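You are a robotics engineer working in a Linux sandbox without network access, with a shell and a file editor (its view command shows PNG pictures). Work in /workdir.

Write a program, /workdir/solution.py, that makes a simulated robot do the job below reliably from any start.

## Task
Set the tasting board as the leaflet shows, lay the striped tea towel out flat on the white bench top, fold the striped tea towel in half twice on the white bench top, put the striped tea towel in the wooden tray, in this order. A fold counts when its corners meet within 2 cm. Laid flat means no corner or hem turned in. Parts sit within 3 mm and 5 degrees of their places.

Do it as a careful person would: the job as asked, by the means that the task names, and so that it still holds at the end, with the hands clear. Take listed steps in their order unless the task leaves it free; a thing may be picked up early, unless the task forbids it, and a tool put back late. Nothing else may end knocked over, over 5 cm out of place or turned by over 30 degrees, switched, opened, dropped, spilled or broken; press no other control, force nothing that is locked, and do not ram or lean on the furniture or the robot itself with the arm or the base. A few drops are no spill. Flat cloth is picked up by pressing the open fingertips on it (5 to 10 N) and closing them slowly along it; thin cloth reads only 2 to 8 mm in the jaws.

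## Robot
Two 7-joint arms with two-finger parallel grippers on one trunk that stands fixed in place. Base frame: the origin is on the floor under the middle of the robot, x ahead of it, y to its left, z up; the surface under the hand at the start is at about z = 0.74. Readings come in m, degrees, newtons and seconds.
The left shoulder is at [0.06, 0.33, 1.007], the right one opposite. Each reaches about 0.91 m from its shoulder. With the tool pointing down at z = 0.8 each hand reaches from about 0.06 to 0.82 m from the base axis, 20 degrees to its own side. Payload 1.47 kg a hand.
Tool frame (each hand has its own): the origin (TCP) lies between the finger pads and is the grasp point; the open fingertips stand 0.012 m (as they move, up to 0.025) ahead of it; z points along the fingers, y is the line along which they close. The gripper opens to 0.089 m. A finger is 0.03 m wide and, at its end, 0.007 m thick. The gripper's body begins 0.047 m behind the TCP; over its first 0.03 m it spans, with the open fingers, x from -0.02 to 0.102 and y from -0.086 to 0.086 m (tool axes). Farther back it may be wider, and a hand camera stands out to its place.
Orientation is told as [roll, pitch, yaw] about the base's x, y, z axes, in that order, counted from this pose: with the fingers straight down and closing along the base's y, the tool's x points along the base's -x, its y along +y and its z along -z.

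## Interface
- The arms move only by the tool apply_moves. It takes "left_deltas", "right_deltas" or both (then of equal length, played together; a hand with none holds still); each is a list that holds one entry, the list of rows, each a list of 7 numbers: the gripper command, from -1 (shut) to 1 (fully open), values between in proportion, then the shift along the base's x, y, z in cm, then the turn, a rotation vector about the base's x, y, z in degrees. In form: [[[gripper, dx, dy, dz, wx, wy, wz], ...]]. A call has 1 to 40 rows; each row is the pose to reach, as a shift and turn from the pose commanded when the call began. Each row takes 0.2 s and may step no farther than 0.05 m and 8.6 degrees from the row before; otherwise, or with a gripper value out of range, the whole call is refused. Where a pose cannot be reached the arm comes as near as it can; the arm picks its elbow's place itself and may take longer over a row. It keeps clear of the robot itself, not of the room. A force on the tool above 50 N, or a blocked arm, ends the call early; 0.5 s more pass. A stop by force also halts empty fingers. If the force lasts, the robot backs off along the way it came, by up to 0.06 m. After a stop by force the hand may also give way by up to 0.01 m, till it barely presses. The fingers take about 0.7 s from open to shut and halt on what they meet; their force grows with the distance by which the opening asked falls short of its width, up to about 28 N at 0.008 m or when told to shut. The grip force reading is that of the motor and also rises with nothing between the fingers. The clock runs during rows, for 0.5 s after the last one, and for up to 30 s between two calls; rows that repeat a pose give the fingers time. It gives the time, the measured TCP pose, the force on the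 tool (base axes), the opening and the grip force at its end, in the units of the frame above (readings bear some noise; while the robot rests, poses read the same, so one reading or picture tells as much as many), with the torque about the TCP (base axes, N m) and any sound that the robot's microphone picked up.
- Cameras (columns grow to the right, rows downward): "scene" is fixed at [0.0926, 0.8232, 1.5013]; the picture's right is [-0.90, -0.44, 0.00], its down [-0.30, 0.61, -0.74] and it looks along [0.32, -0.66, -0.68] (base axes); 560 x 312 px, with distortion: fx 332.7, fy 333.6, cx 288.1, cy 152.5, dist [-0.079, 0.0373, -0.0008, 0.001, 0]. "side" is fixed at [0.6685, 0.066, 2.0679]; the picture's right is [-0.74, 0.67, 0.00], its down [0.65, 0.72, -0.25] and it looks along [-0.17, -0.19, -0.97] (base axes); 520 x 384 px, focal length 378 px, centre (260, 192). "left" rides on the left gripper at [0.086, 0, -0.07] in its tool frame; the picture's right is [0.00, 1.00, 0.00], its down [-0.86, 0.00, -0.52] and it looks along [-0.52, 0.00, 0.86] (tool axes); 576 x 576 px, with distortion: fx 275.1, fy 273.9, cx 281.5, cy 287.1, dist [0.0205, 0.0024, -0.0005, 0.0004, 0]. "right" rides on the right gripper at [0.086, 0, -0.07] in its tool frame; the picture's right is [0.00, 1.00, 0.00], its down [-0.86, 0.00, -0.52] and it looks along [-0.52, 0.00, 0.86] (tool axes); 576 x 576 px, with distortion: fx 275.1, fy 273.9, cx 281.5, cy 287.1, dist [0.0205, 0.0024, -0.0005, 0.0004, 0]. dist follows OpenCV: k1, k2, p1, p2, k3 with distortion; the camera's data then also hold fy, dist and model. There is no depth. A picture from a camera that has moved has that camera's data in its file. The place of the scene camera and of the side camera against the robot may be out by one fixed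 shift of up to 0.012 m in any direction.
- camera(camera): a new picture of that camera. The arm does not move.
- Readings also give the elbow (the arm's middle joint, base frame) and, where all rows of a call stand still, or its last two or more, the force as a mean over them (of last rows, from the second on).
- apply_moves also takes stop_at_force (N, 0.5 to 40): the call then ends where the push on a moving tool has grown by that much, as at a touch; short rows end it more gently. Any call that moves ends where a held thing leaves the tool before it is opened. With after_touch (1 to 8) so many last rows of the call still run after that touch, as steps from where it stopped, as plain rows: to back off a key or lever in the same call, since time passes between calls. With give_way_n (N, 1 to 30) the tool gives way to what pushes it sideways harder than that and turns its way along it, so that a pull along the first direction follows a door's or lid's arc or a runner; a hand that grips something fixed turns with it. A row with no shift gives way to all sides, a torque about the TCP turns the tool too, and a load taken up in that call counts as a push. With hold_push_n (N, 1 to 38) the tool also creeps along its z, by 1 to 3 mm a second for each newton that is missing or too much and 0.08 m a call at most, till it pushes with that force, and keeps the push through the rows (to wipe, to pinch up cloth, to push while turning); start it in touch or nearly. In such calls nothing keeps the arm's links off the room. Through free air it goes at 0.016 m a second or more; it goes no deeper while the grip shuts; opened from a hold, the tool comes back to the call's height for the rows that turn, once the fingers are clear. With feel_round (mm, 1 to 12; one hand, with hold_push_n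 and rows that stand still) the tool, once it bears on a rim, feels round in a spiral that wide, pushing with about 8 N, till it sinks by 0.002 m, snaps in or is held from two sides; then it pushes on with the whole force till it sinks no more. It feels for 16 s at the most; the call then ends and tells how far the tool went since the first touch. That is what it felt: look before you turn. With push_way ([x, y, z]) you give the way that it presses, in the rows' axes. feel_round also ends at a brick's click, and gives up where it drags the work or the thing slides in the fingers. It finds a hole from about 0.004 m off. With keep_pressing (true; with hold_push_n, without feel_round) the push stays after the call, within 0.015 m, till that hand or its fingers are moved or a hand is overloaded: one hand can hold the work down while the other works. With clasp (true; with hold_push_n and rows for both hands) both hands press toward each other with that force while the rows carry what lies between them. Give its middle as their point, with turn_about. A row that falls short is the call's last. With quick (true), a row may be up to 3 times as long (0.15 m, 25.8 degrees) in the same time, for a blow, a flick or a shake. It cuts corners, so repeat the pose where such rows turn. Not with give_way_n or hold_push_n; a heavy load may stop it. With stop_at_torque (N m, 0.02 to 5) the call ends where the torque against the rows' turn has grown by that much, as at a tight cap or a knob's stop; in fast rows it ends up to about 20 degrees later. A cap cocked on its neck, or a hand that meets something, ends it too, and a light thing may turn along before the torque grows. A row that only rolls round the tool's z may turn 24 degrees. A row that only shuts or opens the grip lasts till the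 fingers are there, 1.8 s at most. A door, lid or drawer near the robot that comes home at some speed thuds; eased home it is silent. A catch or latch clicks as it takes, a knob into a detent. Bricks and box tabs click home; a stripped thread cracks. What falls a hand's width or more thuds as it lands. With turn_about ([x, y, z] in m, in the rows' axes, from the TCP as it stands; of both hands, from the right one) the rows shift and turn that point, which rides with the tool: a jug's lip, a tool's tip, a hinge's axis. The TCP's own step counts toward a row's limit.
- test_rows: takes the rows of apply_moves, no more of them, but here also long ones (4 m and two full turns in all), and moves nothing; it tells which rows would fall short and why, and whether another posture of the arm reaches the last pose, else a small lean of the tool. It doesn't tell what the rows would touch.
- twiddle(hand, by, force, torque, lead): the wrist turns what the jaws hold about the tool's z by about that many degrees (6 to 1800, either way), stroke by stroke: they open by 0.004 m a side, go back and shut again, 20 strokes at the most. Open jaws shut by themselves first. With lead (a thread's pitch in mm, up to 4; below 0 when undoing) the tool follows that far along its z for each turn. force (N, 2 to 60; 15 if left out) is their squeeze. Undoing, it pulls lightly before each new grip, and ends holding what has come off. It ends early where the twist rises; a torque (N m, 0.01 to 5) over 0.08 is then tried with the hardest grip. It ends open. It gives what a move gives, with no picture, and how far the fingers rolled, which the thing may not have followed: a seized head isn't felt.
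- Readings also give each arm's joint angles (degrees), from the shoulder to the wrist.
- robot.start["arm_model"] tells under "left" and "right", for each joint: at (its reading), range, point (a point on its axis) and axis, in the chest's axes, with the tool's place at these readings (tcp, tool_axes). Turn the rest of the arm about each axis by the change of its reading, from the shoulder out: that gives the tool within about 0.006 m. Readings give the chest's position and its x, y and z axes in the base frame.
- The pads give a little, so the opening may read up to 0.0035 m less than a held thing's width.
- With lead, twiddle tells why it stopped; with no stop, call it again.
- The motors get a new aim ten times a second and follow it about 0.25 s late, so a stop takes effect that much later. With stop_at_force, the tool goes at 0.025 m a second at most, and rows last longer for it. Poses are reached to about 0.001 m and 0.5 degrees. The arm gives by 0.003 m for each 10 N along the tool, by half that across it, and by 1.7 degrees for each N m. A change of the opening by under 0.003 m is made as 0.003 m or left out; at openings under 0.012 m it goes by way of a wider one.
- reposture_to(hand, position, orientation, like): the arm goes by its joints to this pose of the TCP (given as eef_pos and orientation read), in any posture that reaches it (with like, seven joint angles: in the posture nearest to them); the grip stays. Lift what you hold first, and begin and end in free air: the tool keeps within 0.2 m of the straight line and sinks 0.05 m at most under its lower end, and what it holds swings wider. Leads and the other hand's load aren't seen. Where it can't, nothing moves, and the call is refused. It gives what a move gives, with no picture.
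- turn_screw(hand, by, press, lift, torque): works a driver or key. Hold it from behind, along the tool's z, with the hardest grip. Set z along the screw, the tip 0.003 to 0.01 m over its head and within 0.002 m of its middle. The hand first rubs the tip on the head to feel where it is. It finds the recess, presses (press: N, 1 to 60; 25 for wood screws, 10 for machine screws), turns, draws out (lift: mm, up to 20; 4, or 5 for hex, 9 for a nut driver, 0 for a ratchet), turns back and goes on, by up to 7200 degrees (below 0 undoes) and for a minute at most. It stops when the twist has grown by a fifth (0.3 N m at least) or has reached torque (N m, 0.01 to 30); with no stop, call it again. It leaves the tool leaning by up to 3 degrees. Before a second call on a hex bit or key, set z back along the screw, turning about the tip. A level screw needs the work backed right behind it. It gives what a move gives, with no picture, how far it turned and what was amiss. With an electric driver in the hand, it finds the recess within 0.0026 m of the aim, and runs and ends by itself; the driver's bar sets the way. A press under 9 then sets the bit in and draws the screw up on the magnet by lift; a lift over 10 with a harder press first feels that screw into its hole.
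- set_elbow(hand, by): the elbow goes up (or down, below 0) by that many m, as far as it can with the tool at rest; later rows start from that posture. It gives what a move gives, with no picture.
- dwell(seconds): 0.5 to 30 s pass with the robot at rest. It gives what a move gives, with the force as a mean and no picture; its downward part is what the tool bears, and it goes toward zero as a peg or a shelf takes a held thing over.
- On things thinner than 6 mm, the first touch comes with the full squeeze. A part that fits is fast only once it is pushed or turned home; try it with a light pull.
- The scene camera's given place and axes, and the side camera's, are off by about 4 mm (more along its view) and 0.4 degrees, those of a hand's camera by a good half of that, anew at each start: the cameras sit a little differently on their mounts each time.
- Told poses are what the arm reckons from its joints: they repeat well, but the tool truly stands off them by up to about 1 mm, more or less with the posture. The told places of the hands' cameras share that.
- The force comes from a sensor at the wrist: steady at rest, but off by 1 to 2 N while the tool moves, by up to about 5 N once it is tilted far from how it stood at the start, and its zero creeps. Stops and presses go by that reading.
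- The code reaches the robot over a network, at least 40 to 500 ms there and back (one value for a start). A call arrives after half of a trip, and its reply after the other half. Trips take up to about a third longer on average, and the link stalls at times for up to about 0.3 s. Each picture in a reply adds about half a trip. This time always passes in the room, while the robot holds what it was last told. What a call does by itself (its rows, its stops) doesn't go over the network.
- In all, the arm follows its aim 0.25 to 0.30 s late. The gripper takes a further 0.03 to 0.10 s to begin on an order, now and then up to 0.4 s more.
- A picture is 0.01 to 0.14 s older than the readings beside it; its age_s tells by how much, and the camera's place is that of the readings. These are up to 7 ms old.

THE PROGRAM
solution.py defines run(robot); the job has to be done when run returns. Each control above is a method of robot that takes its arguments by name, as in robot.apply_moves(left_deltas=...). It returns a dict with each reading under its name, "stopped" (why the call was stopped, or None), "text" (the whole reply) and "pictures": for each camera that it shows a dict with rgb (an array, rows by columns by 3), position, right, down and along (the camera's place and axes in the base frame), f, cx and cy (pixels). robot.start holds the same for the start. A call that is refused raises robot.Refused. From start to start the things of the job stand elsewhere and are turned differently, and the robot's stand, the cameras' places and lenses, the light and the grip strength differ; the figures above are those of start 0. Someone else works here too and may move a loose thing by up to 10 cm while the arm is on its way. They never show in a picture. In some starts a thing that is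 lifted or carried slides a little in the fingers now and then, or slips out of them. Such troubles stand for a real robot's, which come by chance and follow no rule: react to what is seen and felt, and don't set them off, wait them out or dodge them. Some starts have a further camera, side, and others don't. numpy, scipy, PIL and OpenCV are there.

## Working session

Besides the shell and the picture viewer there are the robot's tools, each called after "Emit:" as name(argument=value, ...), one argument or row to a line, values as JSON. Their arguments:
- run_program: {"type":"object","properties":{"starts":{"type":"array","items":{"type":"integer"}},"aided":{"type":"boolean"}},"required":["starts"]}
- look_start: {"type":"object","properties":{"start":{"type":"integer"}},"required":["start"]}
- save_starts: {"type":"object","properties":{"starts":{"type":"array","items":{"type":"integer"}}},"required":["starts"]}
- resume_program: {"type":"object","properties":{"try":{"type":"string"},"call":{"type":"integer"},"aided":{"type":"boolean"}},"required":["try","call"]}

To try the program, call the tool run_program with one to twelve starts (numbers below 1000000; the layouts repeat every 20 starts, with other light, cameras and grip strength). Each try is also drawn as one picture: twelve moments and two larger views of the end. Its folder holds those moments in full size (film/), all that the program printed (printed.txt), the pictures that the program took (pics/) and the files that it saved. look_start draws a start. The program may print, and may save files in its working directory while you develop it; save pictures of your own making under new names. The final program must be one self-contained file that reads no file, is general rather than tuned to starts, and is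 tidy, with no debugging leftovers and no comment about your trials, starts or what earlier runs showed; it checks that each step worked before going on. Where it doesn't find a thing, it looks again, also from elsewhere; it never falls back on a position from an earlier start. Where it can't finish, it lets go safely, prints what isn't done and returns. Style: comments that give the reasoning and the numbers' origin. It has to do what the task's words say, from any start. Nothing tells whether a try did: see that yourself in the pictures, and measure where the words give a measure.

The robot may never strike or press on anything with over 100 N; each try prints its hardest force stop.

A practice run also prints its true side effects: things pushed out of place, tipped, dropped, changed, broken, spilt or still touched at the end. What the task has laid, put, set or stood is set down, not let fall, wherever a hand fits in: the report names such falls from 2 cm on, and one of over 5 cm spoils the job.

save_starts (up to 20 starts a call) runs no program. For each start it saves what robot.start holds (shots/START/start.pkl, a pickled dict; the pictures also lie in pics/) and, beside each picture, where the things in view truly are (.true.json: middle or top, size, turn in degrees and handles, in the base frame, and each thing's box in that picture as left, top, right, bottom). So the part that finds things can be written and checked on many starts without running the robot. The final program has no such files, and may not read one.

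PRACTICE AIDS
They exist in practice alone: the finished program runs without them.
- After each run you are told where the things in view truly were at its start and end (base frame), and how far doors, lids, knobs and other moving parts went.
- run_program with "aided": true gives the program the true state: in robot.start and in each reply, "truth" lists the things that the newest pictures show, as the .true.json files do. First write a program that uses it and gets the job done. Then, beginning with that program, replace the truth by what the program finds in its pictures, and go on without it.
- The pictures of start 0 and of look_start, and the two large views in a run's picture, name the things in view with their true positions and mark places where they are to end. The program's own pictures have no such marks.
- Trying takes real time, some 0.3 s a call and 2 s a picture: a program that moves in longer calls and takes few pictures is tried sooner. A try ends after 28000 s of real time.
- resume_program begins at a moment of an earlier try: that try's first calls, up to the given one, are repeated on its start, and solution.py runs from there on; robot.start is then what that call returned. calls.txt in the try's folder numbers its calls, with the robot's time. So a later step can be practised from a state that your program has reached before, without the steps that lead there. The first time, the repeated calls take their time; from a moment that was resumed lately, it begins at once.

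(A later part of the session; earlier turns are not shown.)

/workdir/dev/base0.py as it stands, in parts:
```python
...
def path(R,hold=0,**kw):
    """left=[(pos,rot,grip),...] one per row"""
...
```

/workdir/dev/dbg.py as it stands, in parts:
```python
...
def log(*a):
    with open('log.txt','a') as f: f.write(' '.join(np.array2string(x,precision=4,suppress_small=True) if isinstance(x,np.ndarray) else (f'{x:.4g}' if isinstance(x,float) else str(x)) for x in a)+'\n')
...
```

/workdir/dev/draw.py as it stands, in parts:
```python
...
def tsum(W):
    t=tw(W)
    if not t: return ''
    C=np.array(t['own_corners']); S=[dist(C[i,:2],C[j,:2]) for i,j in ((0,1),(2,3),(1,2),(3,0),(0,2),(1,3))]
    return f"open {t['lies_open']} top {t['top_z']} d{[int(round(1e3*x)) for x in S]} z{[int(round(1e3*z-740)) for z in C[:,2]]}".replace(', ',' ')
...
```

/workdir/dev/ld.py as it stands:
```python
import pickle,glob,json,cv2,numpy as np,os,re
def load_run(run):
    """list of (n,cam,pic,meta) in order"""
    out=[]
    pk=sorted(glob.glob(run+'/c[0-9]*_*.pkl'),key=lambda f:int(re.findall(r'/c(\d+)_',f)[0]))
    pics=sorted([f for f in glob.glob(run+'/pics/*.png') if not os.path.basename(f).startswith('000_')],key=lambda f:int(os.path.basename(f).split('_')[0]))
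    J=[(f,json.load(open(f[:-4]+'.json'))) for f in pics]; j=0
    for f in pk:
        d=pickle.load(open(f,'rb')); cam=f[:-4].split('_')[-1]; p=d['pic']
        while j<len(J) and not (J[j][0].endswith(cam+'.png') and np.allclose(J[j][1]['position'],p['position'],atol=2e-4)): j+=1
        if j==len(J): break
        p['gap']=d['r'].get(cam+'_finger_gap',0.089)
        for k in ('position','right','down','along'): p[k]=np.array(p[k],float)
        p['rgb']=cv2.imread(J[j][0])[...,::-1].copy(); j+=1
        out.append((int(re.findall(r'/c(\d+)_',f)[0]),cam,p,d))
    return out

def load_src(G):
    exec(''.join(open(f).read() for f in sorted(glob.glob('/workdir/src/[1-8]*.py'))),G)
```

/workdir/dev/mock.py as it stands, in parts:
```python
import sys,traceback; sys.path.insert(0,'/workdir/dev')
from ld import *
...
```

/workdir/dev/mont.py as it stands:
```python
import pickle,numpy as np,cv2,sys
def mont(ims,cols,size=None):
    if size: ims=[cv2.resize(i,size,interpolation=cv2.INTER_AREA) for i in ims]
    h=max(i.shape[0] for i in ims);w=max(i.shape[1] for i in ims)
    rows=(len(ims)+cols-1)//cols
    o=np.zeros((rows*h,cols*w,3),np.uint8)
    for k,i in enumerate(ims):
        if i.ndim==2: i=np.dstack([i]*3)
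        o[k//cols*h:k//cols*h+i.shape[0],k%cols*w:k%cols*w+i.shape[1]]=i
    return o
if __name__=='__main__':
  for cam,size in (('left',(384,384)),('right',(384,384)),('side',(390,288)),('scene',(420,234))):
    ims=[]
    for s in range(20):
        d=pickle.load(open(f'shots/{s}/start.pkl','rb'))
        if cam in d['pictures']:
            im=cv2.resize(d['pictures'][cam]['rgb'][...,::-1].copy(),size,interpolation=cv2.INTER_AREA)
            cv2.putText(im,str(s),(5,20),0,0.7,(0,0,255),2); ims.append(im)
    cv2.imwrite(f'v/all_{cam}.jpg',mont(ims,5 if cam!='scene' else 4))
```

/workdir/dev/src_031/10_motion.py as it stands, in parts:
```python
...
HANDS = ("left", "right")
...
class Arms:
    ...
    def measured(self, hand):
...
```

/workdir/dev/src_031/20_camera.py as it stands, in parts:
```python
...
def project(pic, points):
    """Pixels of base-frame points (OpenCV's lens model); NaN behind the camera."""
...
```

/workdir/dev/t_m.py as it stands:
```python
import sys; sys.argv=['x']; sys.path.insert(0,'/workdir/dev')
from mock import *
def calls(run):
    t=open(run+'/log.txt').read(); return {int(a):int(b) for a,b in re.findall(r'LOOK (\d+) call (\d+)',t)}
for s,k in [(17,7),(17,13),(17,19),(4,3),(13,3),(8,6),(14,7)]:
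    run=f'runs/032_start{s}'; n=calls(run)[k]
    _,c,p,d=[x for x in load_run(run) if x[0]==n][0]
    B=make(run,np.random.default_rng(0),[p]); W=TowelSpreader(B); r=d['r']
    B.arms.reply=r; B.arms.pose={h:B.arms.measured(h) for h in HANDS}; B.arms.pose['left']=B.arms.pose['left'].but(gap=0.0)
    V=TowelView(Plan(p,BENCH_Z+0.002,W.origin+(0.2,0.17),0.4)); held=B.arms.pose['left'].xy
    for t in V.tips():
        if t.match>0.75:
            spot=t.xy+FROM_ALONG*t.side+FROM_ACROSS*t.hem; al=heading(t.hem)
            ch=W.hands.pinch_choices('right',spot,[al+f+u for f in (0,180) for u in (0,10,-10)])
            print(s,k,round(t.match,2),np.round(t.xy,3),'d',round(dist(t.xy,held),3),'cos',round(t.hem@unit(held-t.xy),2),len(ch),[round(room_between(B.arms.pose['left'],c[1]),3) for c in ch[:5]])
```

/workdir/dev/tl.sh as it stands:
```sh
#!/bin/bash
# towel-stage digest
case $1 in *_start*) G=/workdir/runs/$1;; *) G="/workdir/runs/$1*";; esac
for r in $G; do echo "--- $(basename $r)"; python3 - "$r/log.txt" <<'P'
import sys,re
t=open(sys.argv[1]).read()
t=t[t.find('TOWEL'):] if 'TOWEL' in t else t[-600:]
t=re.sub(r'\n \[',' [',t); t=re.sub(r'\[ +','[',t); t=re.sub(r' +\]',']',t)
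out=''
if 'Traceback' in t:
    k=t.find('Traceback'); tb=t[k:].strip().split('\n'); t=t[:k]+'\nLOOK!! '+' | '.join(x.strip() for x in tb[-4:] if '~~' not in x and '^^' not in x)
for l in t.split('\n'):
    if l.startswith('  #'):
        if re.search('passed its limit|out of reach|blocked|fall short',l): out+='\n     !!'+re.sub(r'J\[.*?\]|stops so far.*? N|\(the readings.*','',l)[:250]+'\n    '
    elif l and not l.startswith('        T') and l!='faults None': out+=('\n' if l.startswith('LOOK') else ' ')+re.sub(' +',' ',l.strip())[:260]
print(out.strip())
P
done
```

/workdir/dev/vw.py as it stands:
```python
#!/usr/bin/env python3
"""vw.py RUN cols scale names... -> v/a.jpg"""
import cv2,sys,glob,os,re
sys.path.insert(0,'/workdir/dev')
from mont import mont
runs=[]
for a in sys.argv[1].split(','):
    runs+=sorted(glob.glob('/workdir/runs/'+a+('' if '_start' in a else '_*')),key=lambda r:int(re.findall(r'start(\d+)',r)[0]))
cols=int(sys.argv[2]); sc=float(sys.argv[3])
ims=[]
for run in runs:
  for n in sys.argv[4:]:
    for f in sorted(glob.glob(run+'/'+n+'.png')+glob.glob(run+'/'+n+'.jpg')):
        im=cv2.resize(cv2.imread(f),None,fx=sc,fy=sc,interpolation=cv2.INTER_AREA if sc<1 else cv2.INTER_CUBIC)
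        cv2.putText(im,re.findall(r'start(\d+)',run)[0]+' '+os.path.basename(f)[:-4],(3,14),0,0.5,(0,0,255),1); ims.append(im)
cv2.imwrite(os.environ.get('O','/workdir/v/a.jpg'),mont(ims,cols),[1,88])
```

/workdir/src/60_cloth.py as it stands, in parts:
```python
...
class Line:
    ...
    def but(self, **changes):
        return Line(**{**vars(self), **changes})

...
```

```bash
cd /workdir; python3 - <<'P'
import re
t=open('dev/t_m.py').read()
t=t.replace("B.arms.reply=r; B.arms.pose={h:B.arms.measured(h) for h in HANDS}; B.arms.pose['left']=B.arms.pose['left'].but(gap=0.0)",
"""L=open(run+'/log.txt').read(); L=L[:L.find(f'#{n} camera')]; m=re.findall(r' l n\\d+ (\\[.*?\\]) (\\[.*?\\]).*?J(\\[.*?\\])',L)[-1]
    B.arms.reply={'left_eef_pos':eval(m[0]),'left_orientation':eval(m[1]),'left_joint angles':eval(m[2]),'left_finger_gap':0.0}; B.arms.pose['left']=B.arms.measured('left')""")
open('dev/t_m.py','w').write(t)
P
python3 dev/t_m.py
```

```text
17 7 0.87 [ 0.419 -0.291] d 0.363 cos 0.3 36 [np.float64(0.21), np.float64(0.216), np.float64(0.203), np.float64(0.209), np.float64(0.21)]
17 7 0.91 [ 0.524 -0.089] d 0.219 cos 1.0 54 [np.float64(0.083), np.float64(0.084), np.float64(0.095), np.float64(0.065), np.float64(0.084)]
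17 7 0.92 [ 0.536 -0.231] d 0.342 cos 0.05 36 [np.float64(0.194), np.float64(0.195), np.float64(0.195), np.float64(0.194), np.float64(0.195)]
17 13 0.89 [ 0.532 -0.22 ] d 0.334 cos 0.01 36 [np.float64(0.187), np.float64(0.187), np.float64(0.187), np.float64(0.187), np.float64(0.187)]
17 13 0.77 [ 0.521 -0.076] d 0.21 cos 1.0 54 [np.float64(0.075), np.float64(0.075), np.float64(0.086), np.float64(0.055), np.float64(0.076)]
17 19 0.87 [ 0.553 -0.223] d 0.35 cos -0.03 45 [np.float64(0.16), np.float64(0.16), np.float64(0.161), np.float64(0.159), np.float64(0.162)]
17 19 0.76 [0.359 0.076] d 0.012 cos 0.76 54 [np.float64(-0.059), np.float64(-0.059), np.float64(-0.056), np.float64(-0.046), np.float64(-0.059)]
17 19 0.82 [ 0.515 -0.068] d 0.204 cos 0.99 54 [np.float64(0.041), np.float64(0.04), np.float64(0.053), np.float64(0.03), np.float64(0.044)]
4 3 0.92 [ 0.435 -0.23 ] d 0.217 cos 1.0 54 [np.float64(0.079), np.float64(0.079), np.float64(0.094), np.float64(0.059), np.float64(0.079)]
4 3 0.92 [ 0.446 -0.362] d 0.327 cos -0.01 54 [np.float64(0.166), np.float64(0.166), np.float64(0.155), np.float64(0.173), np.float64(0.166)]
4 3 0.92 [ 0.329 -0.442] d 0.364 cos 0.46 52 [np.float64(0.201), np.float64(0.201), np.float64(0.214), np.float64(0.189), np.float64(0.201)]
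13 3 0.91 [ 0.582 -0.031] d 0.215 cos 1.0 54 [np.float64(0.081), np.float64(0.081), np.float64(0.092), np.float64(0.06), np.float64(0.082)]
13 3 0.94 [ 0.579 -0.166] d 0.32 cos -0.12 36 [np.float64(0.176), np.float64(0.177), np.float64(0.174), np.float64(0.178), np.float64(0.176)]
8 6 0.91 [ 0.534 -0.136] d 0.226 cos 1.0 54 [np.float64(0.091), np.float64(0.091), np.float64(0.102), np.float64(0.071), np.float64(0.091)]
8 6 0.91 [ 0.527 -0.267] d 0.329 cos -0.08 45 [np.float64(0.183), np.float64(0.183), np.float64(0.18), np.float64(0.183), np.float64(0.183)]
8 6 0.79 [ 0.414 -0.345] d 0.372 cos 0.5 54 [np.float64(0.216), np.float64(0.218), np.float64(0.224), np.float64(0.209), np.float64(0.215)]
14 7 0.81 [ 0.363 -0.421] d 0.453 cos 0.53 0 []
14 7 0.94 [ 0.539 -0.268] d 0.34 cos -0.14 45 [np.float64(0.196), np.float64(0.197), np.float64(0.19), np.float64(0.198), np.float64(0.196)]
14 7 0.9 [ 0.544 -0.133] d 0.234 cos 1.0 54 [np.float64(0.101), np.float64(0.102), np.float64(0.112), np.float64(0.082), np.float64(0.101)]
```

```bash
cd /workdir; python3 dev/vw.py 032_start5 4 0.6 'o0*' 'o1[0-6]'
```

```text
(no output)
```

View /workdir/v/a.jpg

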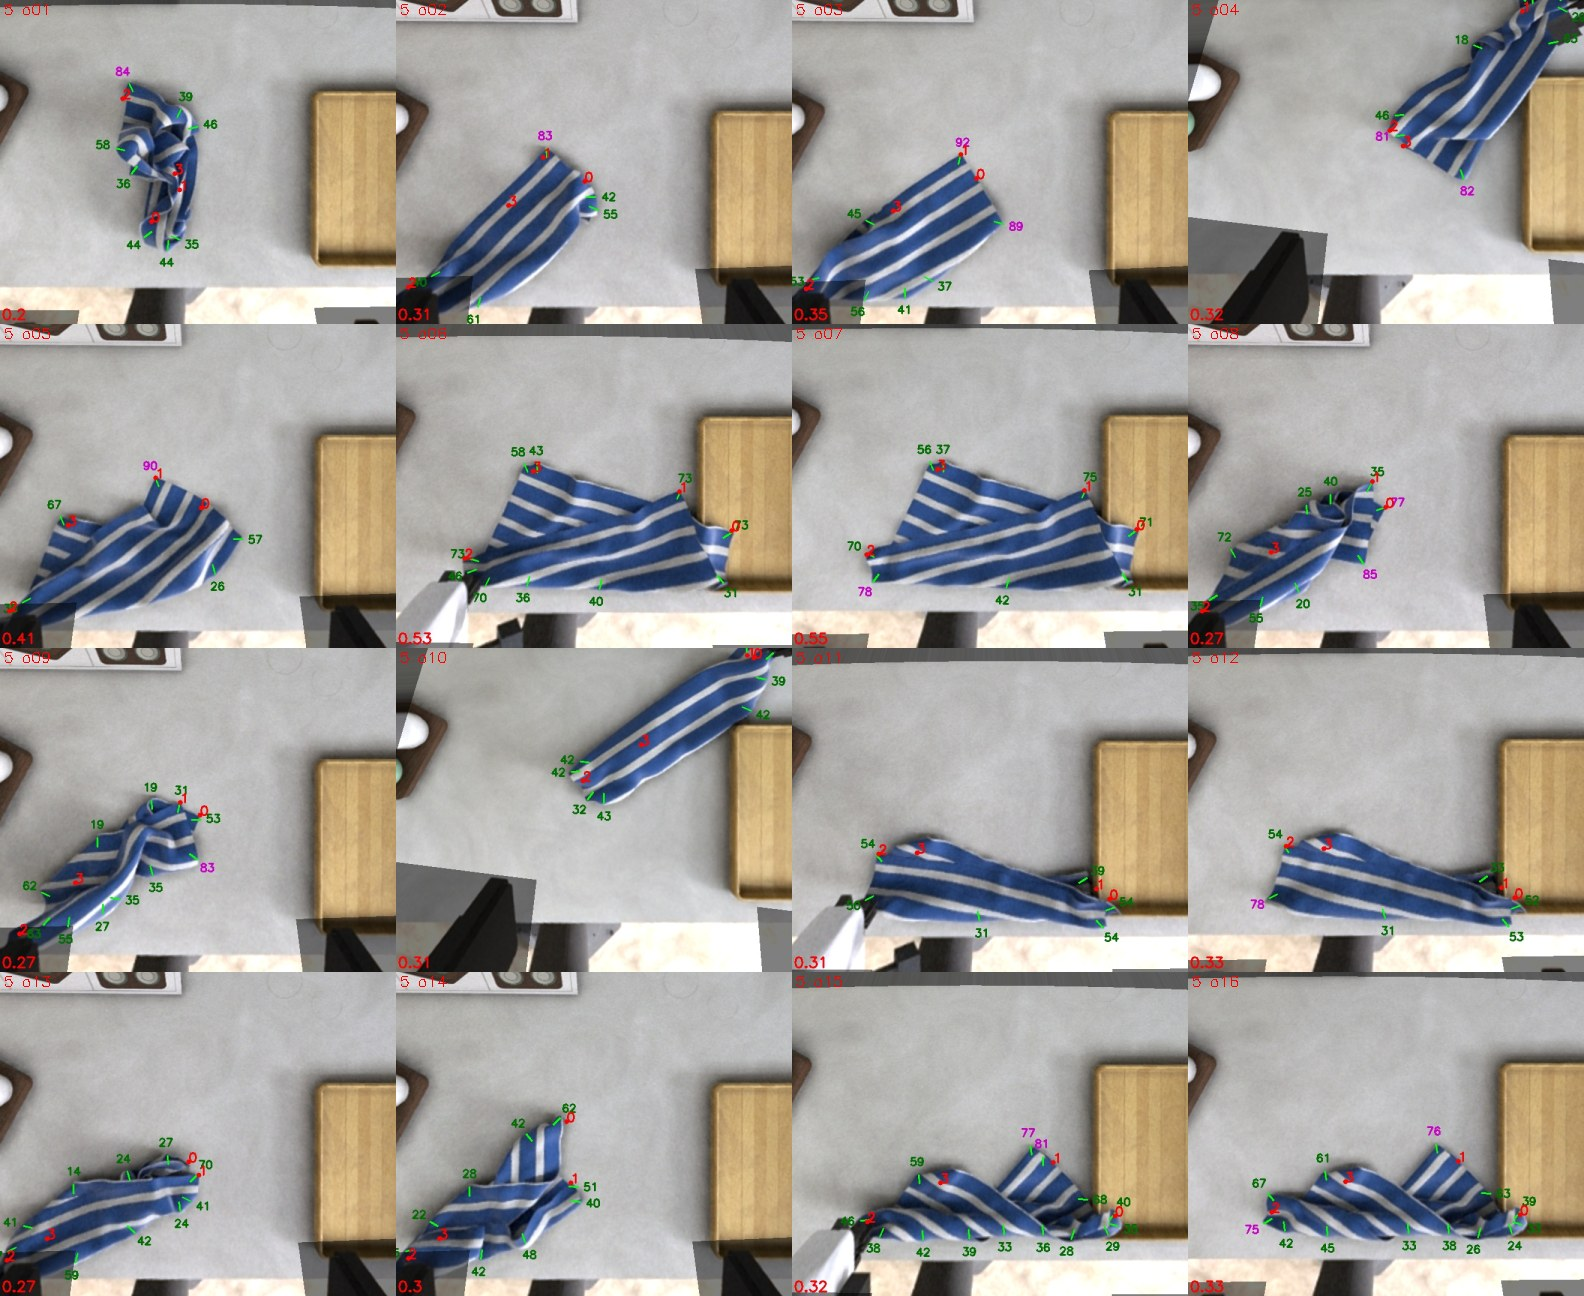

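```bash
cd /workdir; python3 dev/vw.py 032_start0 5 0.5 'o0*' 'o1*'
```

```text
(no output)
```

View /workdir/v/a.jpg

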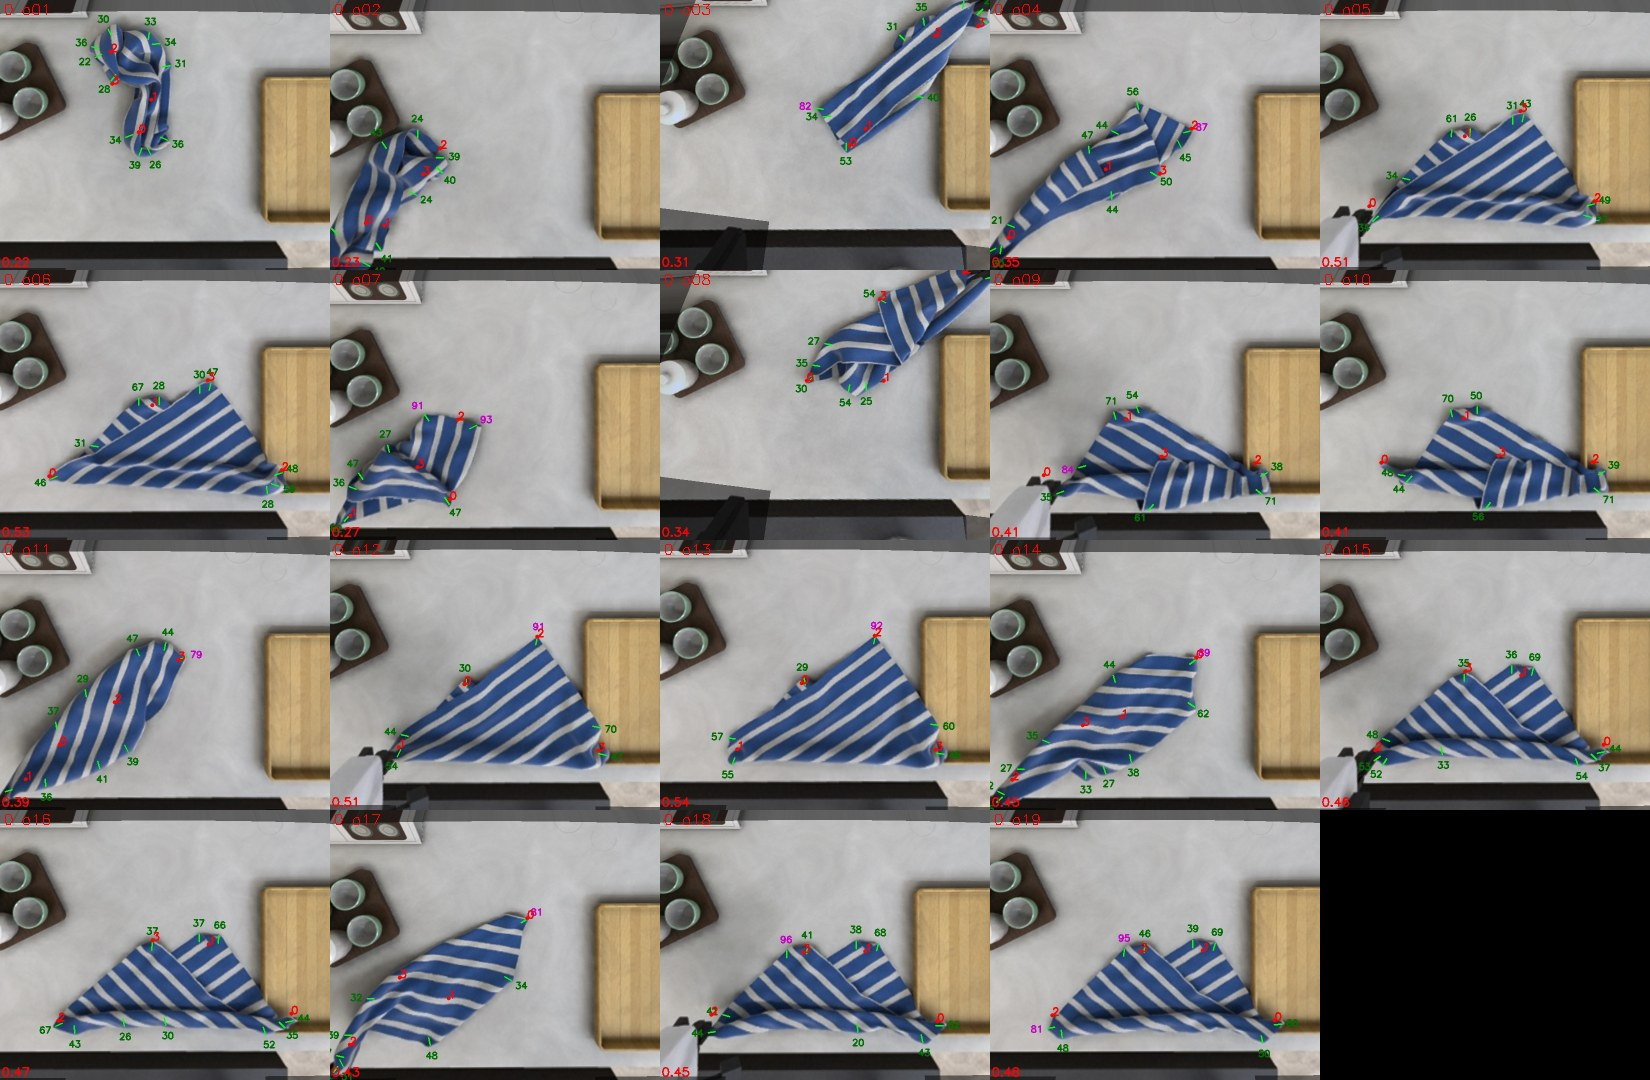

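```bash
cd /workdir; cat > dev/zc.py <<'P'
#!/usr/bin/env python3
"""zc.py RUN look:corner ... -> zoom of true corners"""
import sys; A=sys.argv[1:]; sys.argv=['x']; sys.path.insert(0,'/workdir/dev')
from mock import *
from mont import mont
ims=[]; cache={}
for a in A:
    if 'start' in a:
        run='runs/'+a; t=open(run+'/log.txt').read(); C={int(a):int(b) for a,b in re.findall(r'LOOK (\d+) call (\d+)',t)}; L={x[0]:x for x in load_run(run)}; continue
    k,c=map(int,a.split(':')); _,cam,p,d=L[C[k]]
    T=[t for t in d['truth'] if 'towel' in t['name']][0]; q=np.array(T['own_corners'][c]); uv=project(p,q[None])[0]
    uv=np.ravel(uv)[:2]; h=36
    im=cv2.warpAffine(p['rgb'][...,::-1].copy(),np.array([[4.5,0,(h-uv[0])*4.5],[0,4.5,(h-uv[1])*4.5]]),(9*h,9*h),flags=cv2.INTER_CUBIC)
    im=np.clip(im.astype(float)*1.2,0,255).astype(np.uint8)
    cv2.circle(im,(int(4.5*h),int(4.5*h)),3,(0,0,255),-1); cv2.putText(im,f'{run[-2:]} {a} z{1e3*q[2]-740:.0f}',(3,14),0,0.5,(0,0,255),1); ims.append(im)
cv2.imwrite('v/a.jpg',mont(ims,5),[1,88])
P
grep -n "def project" -A14 src/20_camera.py; python3 dev/zc.py 032_start0 5:1 9:1 15:1 16:1 19:1 5:3 11:3 15:3 16:3 19:3 032_start1 11:3 032_start10 13:3 13:1 032_start3 5:0 032_start5 7:3
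```

```text
5:def project(pic, points):
6-    """Pixels of base-frame points (OpenCV's lens model); NaN behind the camera."""
7-    d = np.asarray(points, float) - pic["position"]
8-    depth = d @ pic["along"]
9-    depth = np.where(depth > 1e-3, depth, np.nan)
10-    x, y = (d @ pic["right"]) / depth, (d @ pic["down"]) / depth
11-    if pic.get("dist") is not None:
12-        k1, k2, p1, p2, k3 = pic["dist"]
13-        r2 = x * x + y * y
14-        gain = 1 + r2 * (k1 + r2 * (k2 + r2 * k3))
15-        x, y = (x * gain + 2 * p1 * x * y + p2 * (r2 + 2 * x * x),
16-                y * gain + p1 * (r2 + 2 * y * y) + 2 * p2 * x * y)
17-    return np.stack([pic["cx"] + pic["f"] * x, pic["cy"] + pic.get("fy", pic["f"]) * y], -1)
18-
19-
```

View /workdir/v/a.jpg

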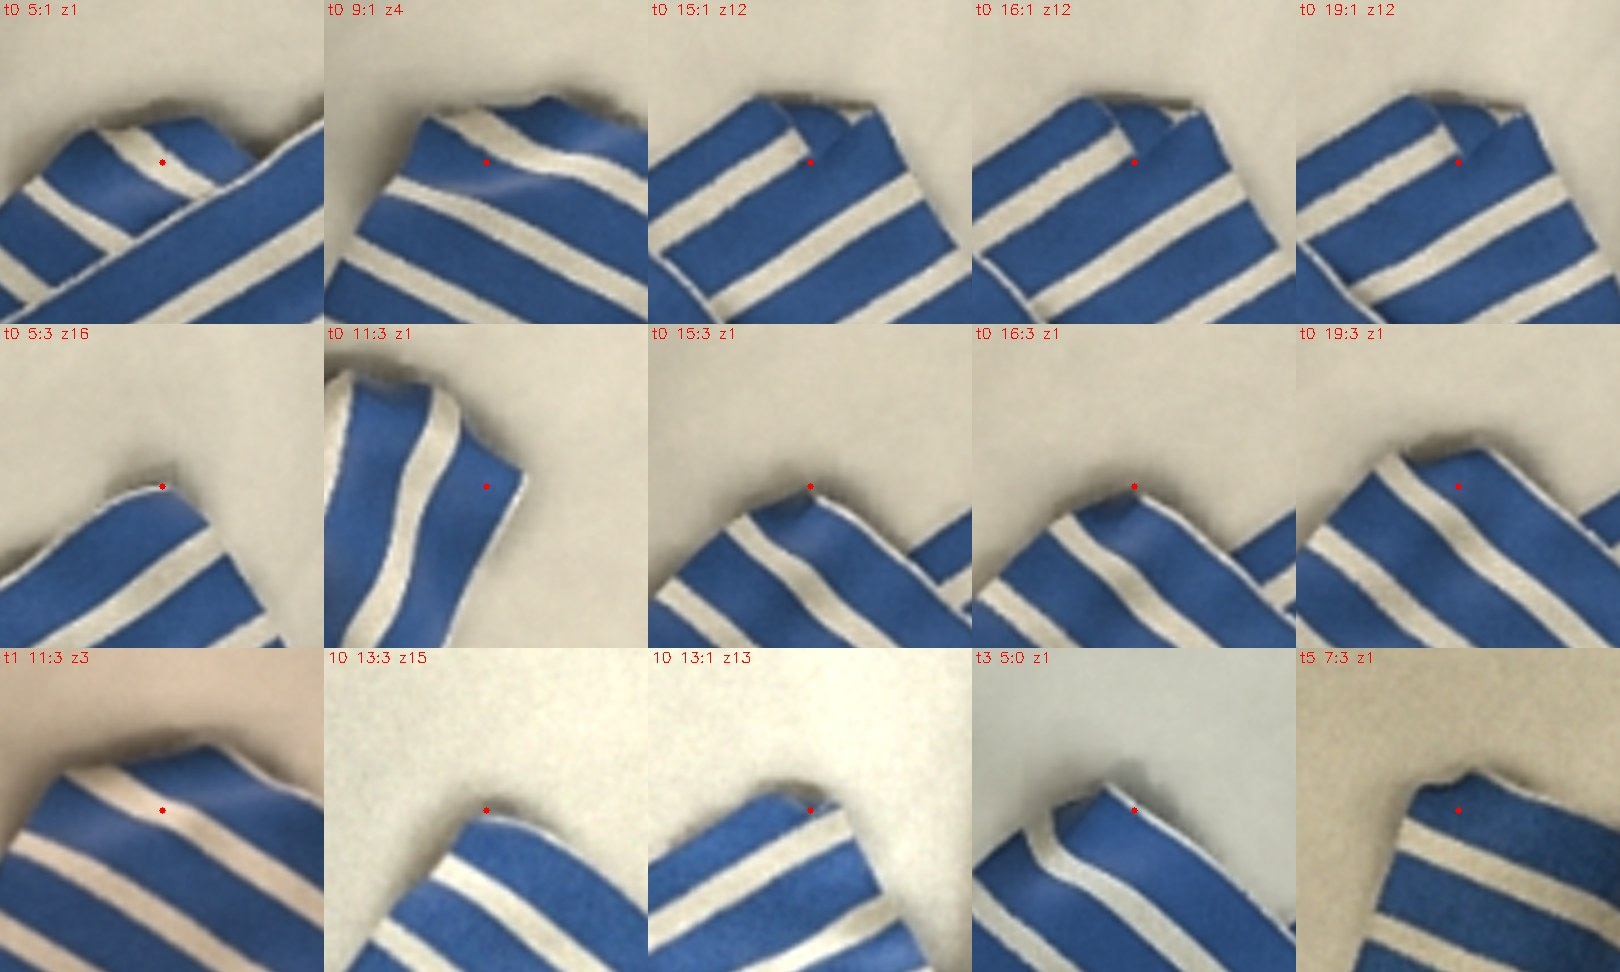

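```bash
cd /workdir; for s in 3 8 9 13 14 18; do dev/tl.sh 032_start$s | sed -n '/FLAT/,$p' | sed -e 's/.*FLAT/FLAT/; s/view True \[[^]]*\]//g; s/mount \[[^]]*\]//; s/ top .* area [0-9.]*//; s/corners \[[^]]*\]/C/g; s/corner errors[ (),0-9-]*//' | cut -c1-620; done; python3 dev/vw.py 032_start3,032_start8,032_start9,032_start13,032_start14,032_start18 6 0.85 zridgel zheldl zheldr zoverr zspiner zcarryr
```

```text
FLAT 497.7 up=0.05 gapl=0.07 lmode=shut inside=0.05 roll=6 high=0.08 lean=25     pinched 0.0041 0.0032 C (127,-76,-4) (-124,66,6) (-126,78,1) (123,-67,-4) C (129,-76,-1) (-129,72,-1) (-127,77,-1) (125,-72,5)
LOOK 12 call 229 open 0.51 RES f1 pairs 8 5 all 298 fit [194. 288.] box [199. 298.] C (129,-77,-1) (-129,71,-1) (-127,76,-1) (126,-71,4) pinched 0.0081 C (128,-76,-1) (-128,71,-1) (-126,74,-1) (124,-70,4) C (125,-75,-1) (-125,71,-1) (-122,73,-1) (121,-69,4) shut 0.0113 C (117,-74,-1) (-115,68,-1) (-111,69,-1) (108,-62,4) C (40,-68,-15) (-36,4,-17) (-2,43,23) (-2,22,8) C (4,-49,0) (-51,2,0) (19,25,0) (29,22,0)
LOOK 13 call 250 open 0.28 RES f2 pairs 74 69 all 80 fit [169. 192.] box [177. 213.] C (6,-50,0) (-50,4,0) (15,26,0) (28,21,0) pinched 0.0084 C (5,-52,0) (-48,5,0) (15,25,0) (29,22,0) C (-33,-13,0) (-8,55,0) (20,-16,0) (22,-24,0) C (-54,23,-10) (1,20,15) (26,-24,-1) (25,-20,-5)
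LOOK 14 call 263 open 0.28 RES tray pairs 90 56 all 94 fit [182. 190.] box [194. 198.] C (-54,23,-9) (2,22,17) (27,-25,-3) (26,-20,-4)
FLAT 437.9 up=0.03 gapl=0.058 lmode=shut inside=0.035 roll=0 high=0.08 lean=0  view False [0.2884 0.3907]   pinched 0.0029 0.0029 C (-109,94,4) (127,-66,-1) (116,-92,-2) (-132,64,-3) C (-127,76,1) (129,-71,4) (127,-77,-1) (-128,72,-3)
LOOK 9 call 189 open 0.51 RES f1 pairs 6 8 all 296 fit [196. 292.] box [200. 296.] C (-126,76,1) (129,-71,4) (127,-77,-1) (-128,72,-3) pinched 0.0055 C (-128,71,2) (129,-66,4) (127,-72,-1) (-129,67,-4) C (-126,68,2) (128,-64,3) (125,-69,-2) (-128,66,-5) shut 0.0061 C (-116,69,3) (118,-65,4) (116,-70,-2) (-117,66,-5) C (-28,9,19) (18,-12,-12) (9,0,-19) (2,3,10) C (9,-4,8) (0,3,-4) (-15,7,-4) (8,-6,2)
LOOK 10 call 210 open 0.28 RES f2 pairs 6 16 all 30 fit [158. 195.] box [161. 200.] C (8,-5,8) (0,3,-5) (-15,9,-5) (7,-6,2) pinched 0.0049 C (9,-4,8) (-1,3,-5) (-15,8,-5) (8,-5,1) C (1,-8,7) (3,1,-5) (-1,16,-5) (-1,-10,2) C (2,-11,2) (1,10,-4) (-4,11,7) (0,-10,-5)
LOOK 11 call 223 open 0.27 RES tray pairs 8 12 all 24 fit [161. 195.] box [164. 202.] C (2,-11,3) (1,10,-4) (-4,11,7) (0,-9,-5)
FLAT 397.7 up=0.05 gapl=0.07 lmode=press inside=0.035 roll=6 high=0.08 lean=25     pinched 0.004 0.0036 C (-129,74,-3) (119,-76,0) (129,-74,3) (-118,77,-2) C (-134,73,-2) (123,-71,-2) (132,-73,-1) (-123,72,3)
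LOOK 8 call 205 open 0.51 RES f1 pairs 13 9 all 303 fit [193. 289.] box [198. 294.] C (-134,73,-2) (123,-71,-2) (132,-73,-1) (-122,72,3) pinched 0.0036 C (-132,72,-2) (123,-70,-2) (130,-74,-1) (-120,72,4) C (-132,68,-1) (123,-66,-1) (130,-70,-1) (-122,67,5) pinched 0.0044 C (-105,56,-1) (96,-53,-1) (102,-54,-1) (-92,51,5) C (-12,4,-6) (11,-3,-5) (20,-4,-1) (-18,4,13) C (-11,6,-2) (-4,0,-2) (14,-2,-2) (1,-5,7)
LOOK 9 call 226 open 0.26 RES f2 pairs 18 18 all 25 fit [133. 191.] box [139. 201.] C (-11,4,-3) (-4,0,-2) (14,-1,-3) (2,-4,6) pinched 0.0036 C (-11,4,-3) (-4,1,-2) (14,1,-3) (1,-6,6) C (-1,10,-2) (0,6,-2) (7,-12,-2) (-5,-4,5) C (-2,6,0) (-1,4,-1) (5,2,-3) (-4,-11,6)
LOOK 10 call 239 open 0.26 RES tray pairs 18 7 all 18 fit [145. 194.] box [150. 203.] C (-2,6,0) (-1,4,-1) (5,1,-3) (-4,-11,6)
FLAT 466.3 up=0.05 gapl=0.058 lmode=press inside=0.035 roll=6 high=0.06 lean=25  view False [0.2866 0.3906]   pinched 0.0031 0.0031 C (-141,60,-1) (125,-68,-1) (137,-69,4) (-120,76,-2) C (-136,73,-2) (124,-71,-2) (133,-77,0) (-122,74,4)
LOOK 9 call 207 open 0.52 RES f1 pairs 15 11 all 308 fit [194. 290.] box [198. 300.] C (-135,74,-2) (124,-72,-2) (133,-78,0) (-121,75,4) pinched 0.0092 C (-135,73,-2) (124,-70,-2) (132,-76,0) (-120,73,4) C (-132,69,-3) (121,-65,-2) (127,-72,-1) (-118,68,4) pinched 0.0048 C (-111,58,-2) (99,-54,-2) (103,-56,0) (-91,52,3) C (-1,1,-18) (9,-11,-1) (7,5,3) (-16,6,15) C (-27,9,-3) (-4,-8,-3) (35,0,-3) (-5,-2,10)
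LOOK 10 call 228 open 0.26 RES f2 pairs 24 40 all 64 fit [142. 191.] box [147. 217.] C (-26,10,-2) (-3,-7,-2) (37,-2,-2) (-6,0,7) pinched 0.0088 C (-27,7,-2) (-2,-8,-2) (36,2,-2) (-9,-2,5) C (-10,25,-2) (-6,-3,-2) (26,-28,-2) (-11,5,5) C (-11,16,14) (-2,6,-8) (28,-21,-8) (-15,0,2)
LOOK 11 call 241 open 0.27 RES tray pairs 20 40 all 58 fit [157. 209.] box [166. 230.] C (-11,16,14) (-2,6,-8) (28,-21,-8) (-15,0,2)
FLAT 479.9 up=0.05 gapl=0.07 lmode=press inside=0.035 roll=0 high=0.08 lean=0  view False [0.2888 0.3938]   pinched 0.0031 0.0025 C (-136,64,1) (117,-84,-3) (137,-60,0) (-117,79,3) C (-134,75,-1) (124,-72,-3) (132,-75,0) (-122,73,5)
LOOK 10 call 213 open 0.52 RES f1 pairs 14 9 all 306 fit [195. 291.] box [200. 297.] C (-134,74,-1) (124,-73,-3) (133,-75,-1) (-122,72,5) pinched 0.0081 C (-133,74,-1) (124,-71,-3) (131,-75,0) (-121,72,4) C (-133,73,-2) (122,-70,-4) (128,-73,0) (-119,69,5) pinched 0.0109 C (-108,60,-2) (98,-56,-4) (104,-58,0) (-93,53,5) C (-43,-14,-22) (38,-100,-23) (9,56,12) (-4,59,31) C (-84,-6,0) (14,-80,-1) (36,42,-1) (33,42,3)
LOOK 11 call 234 open 0.31 RES f2 pairs 123 124 all 127 fit [171. 214.] box [201. 238.] C (-83,-4,0) (15,-80,-1) (35,42,-1) (31,42,3) pinched 0.0025 C (-82,-4,0) (15,-81,-1) (36,42,-1) (31,42,3) C (-92,87,-1) (-34,-30,-2) (70,-22,-2) (55,-35,3) C (-72,78,-3) (-47,-8,-3) (69,-28,2) (51,-44,6)
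LOOK 12 call 247 open 0.36 RES tray pairs 175 118 all 176 fit [191. 235.] box [214. 292.] C (-73,79,-3) (-47,-7,-3) (68,-27,2) (51,-44,6)
FLAT 487.8 up=0.03 gapl=0.07 lmode=press inside=0.05 roll=6 high=0.06 lean=25     pinched 0.0029 0.0029 C (121,-76,2) (-120,80,1) (-122,80,-1) (123,-85,-2) C (123,-73,5) (-127,74,-1) (-126,74,-3) (129,-75,-3)
LOOK 10 call 217 open 0.52 RES f1 pairs 10 2 all 295 fit [193. 290.] box [198. 293.] C (123,-72,5) (-126,74,0) (-126,74,-2) (129,-75,-2) pinched 0.0101 C (122,-73,4) (-126,74,0) (-126,75,-2) (129,-76,-2) C (119,-69,5) (-124,69,0) (-124,73,-2) (129,-73,-2) pinched 0.0043 C (88,-53,5) (-94,54,0) (-95,58,-2) (102,-59,-2) C (19,-13,2) (-11,7,12) (-8,9,8) (0,-2,-22) C (18,-5,-2) (0,-4,2) (5,-1,0) (-24,10,-2)
LOOK 11 call 240 open 0.29 RES f2 pairs 45 6 all 45 fit [147. 195.] box [152. 203.] C (19,-5,-1) (0,-4,2) (5,-1,0) (-23,10,-1) pinched 0.0036 C (18,0,-2) (4,-14,3) (4,3,0) (-26,11,-2) C (10,-14,-2) (-9,-12,3) (4,-3,1) (-3,28,-2) C (8,0,-9) (-8,-13,-4) (4,-1,-5) (-4,14,19)
LOOK 12 call 253 open 0.27 RES tray pairs 33 16 all 35 fit [164. 196.] box [167. 206.] C (8,0,-10) (-8,-13,-4) (4,-1,-6) (-4,14,18)
```

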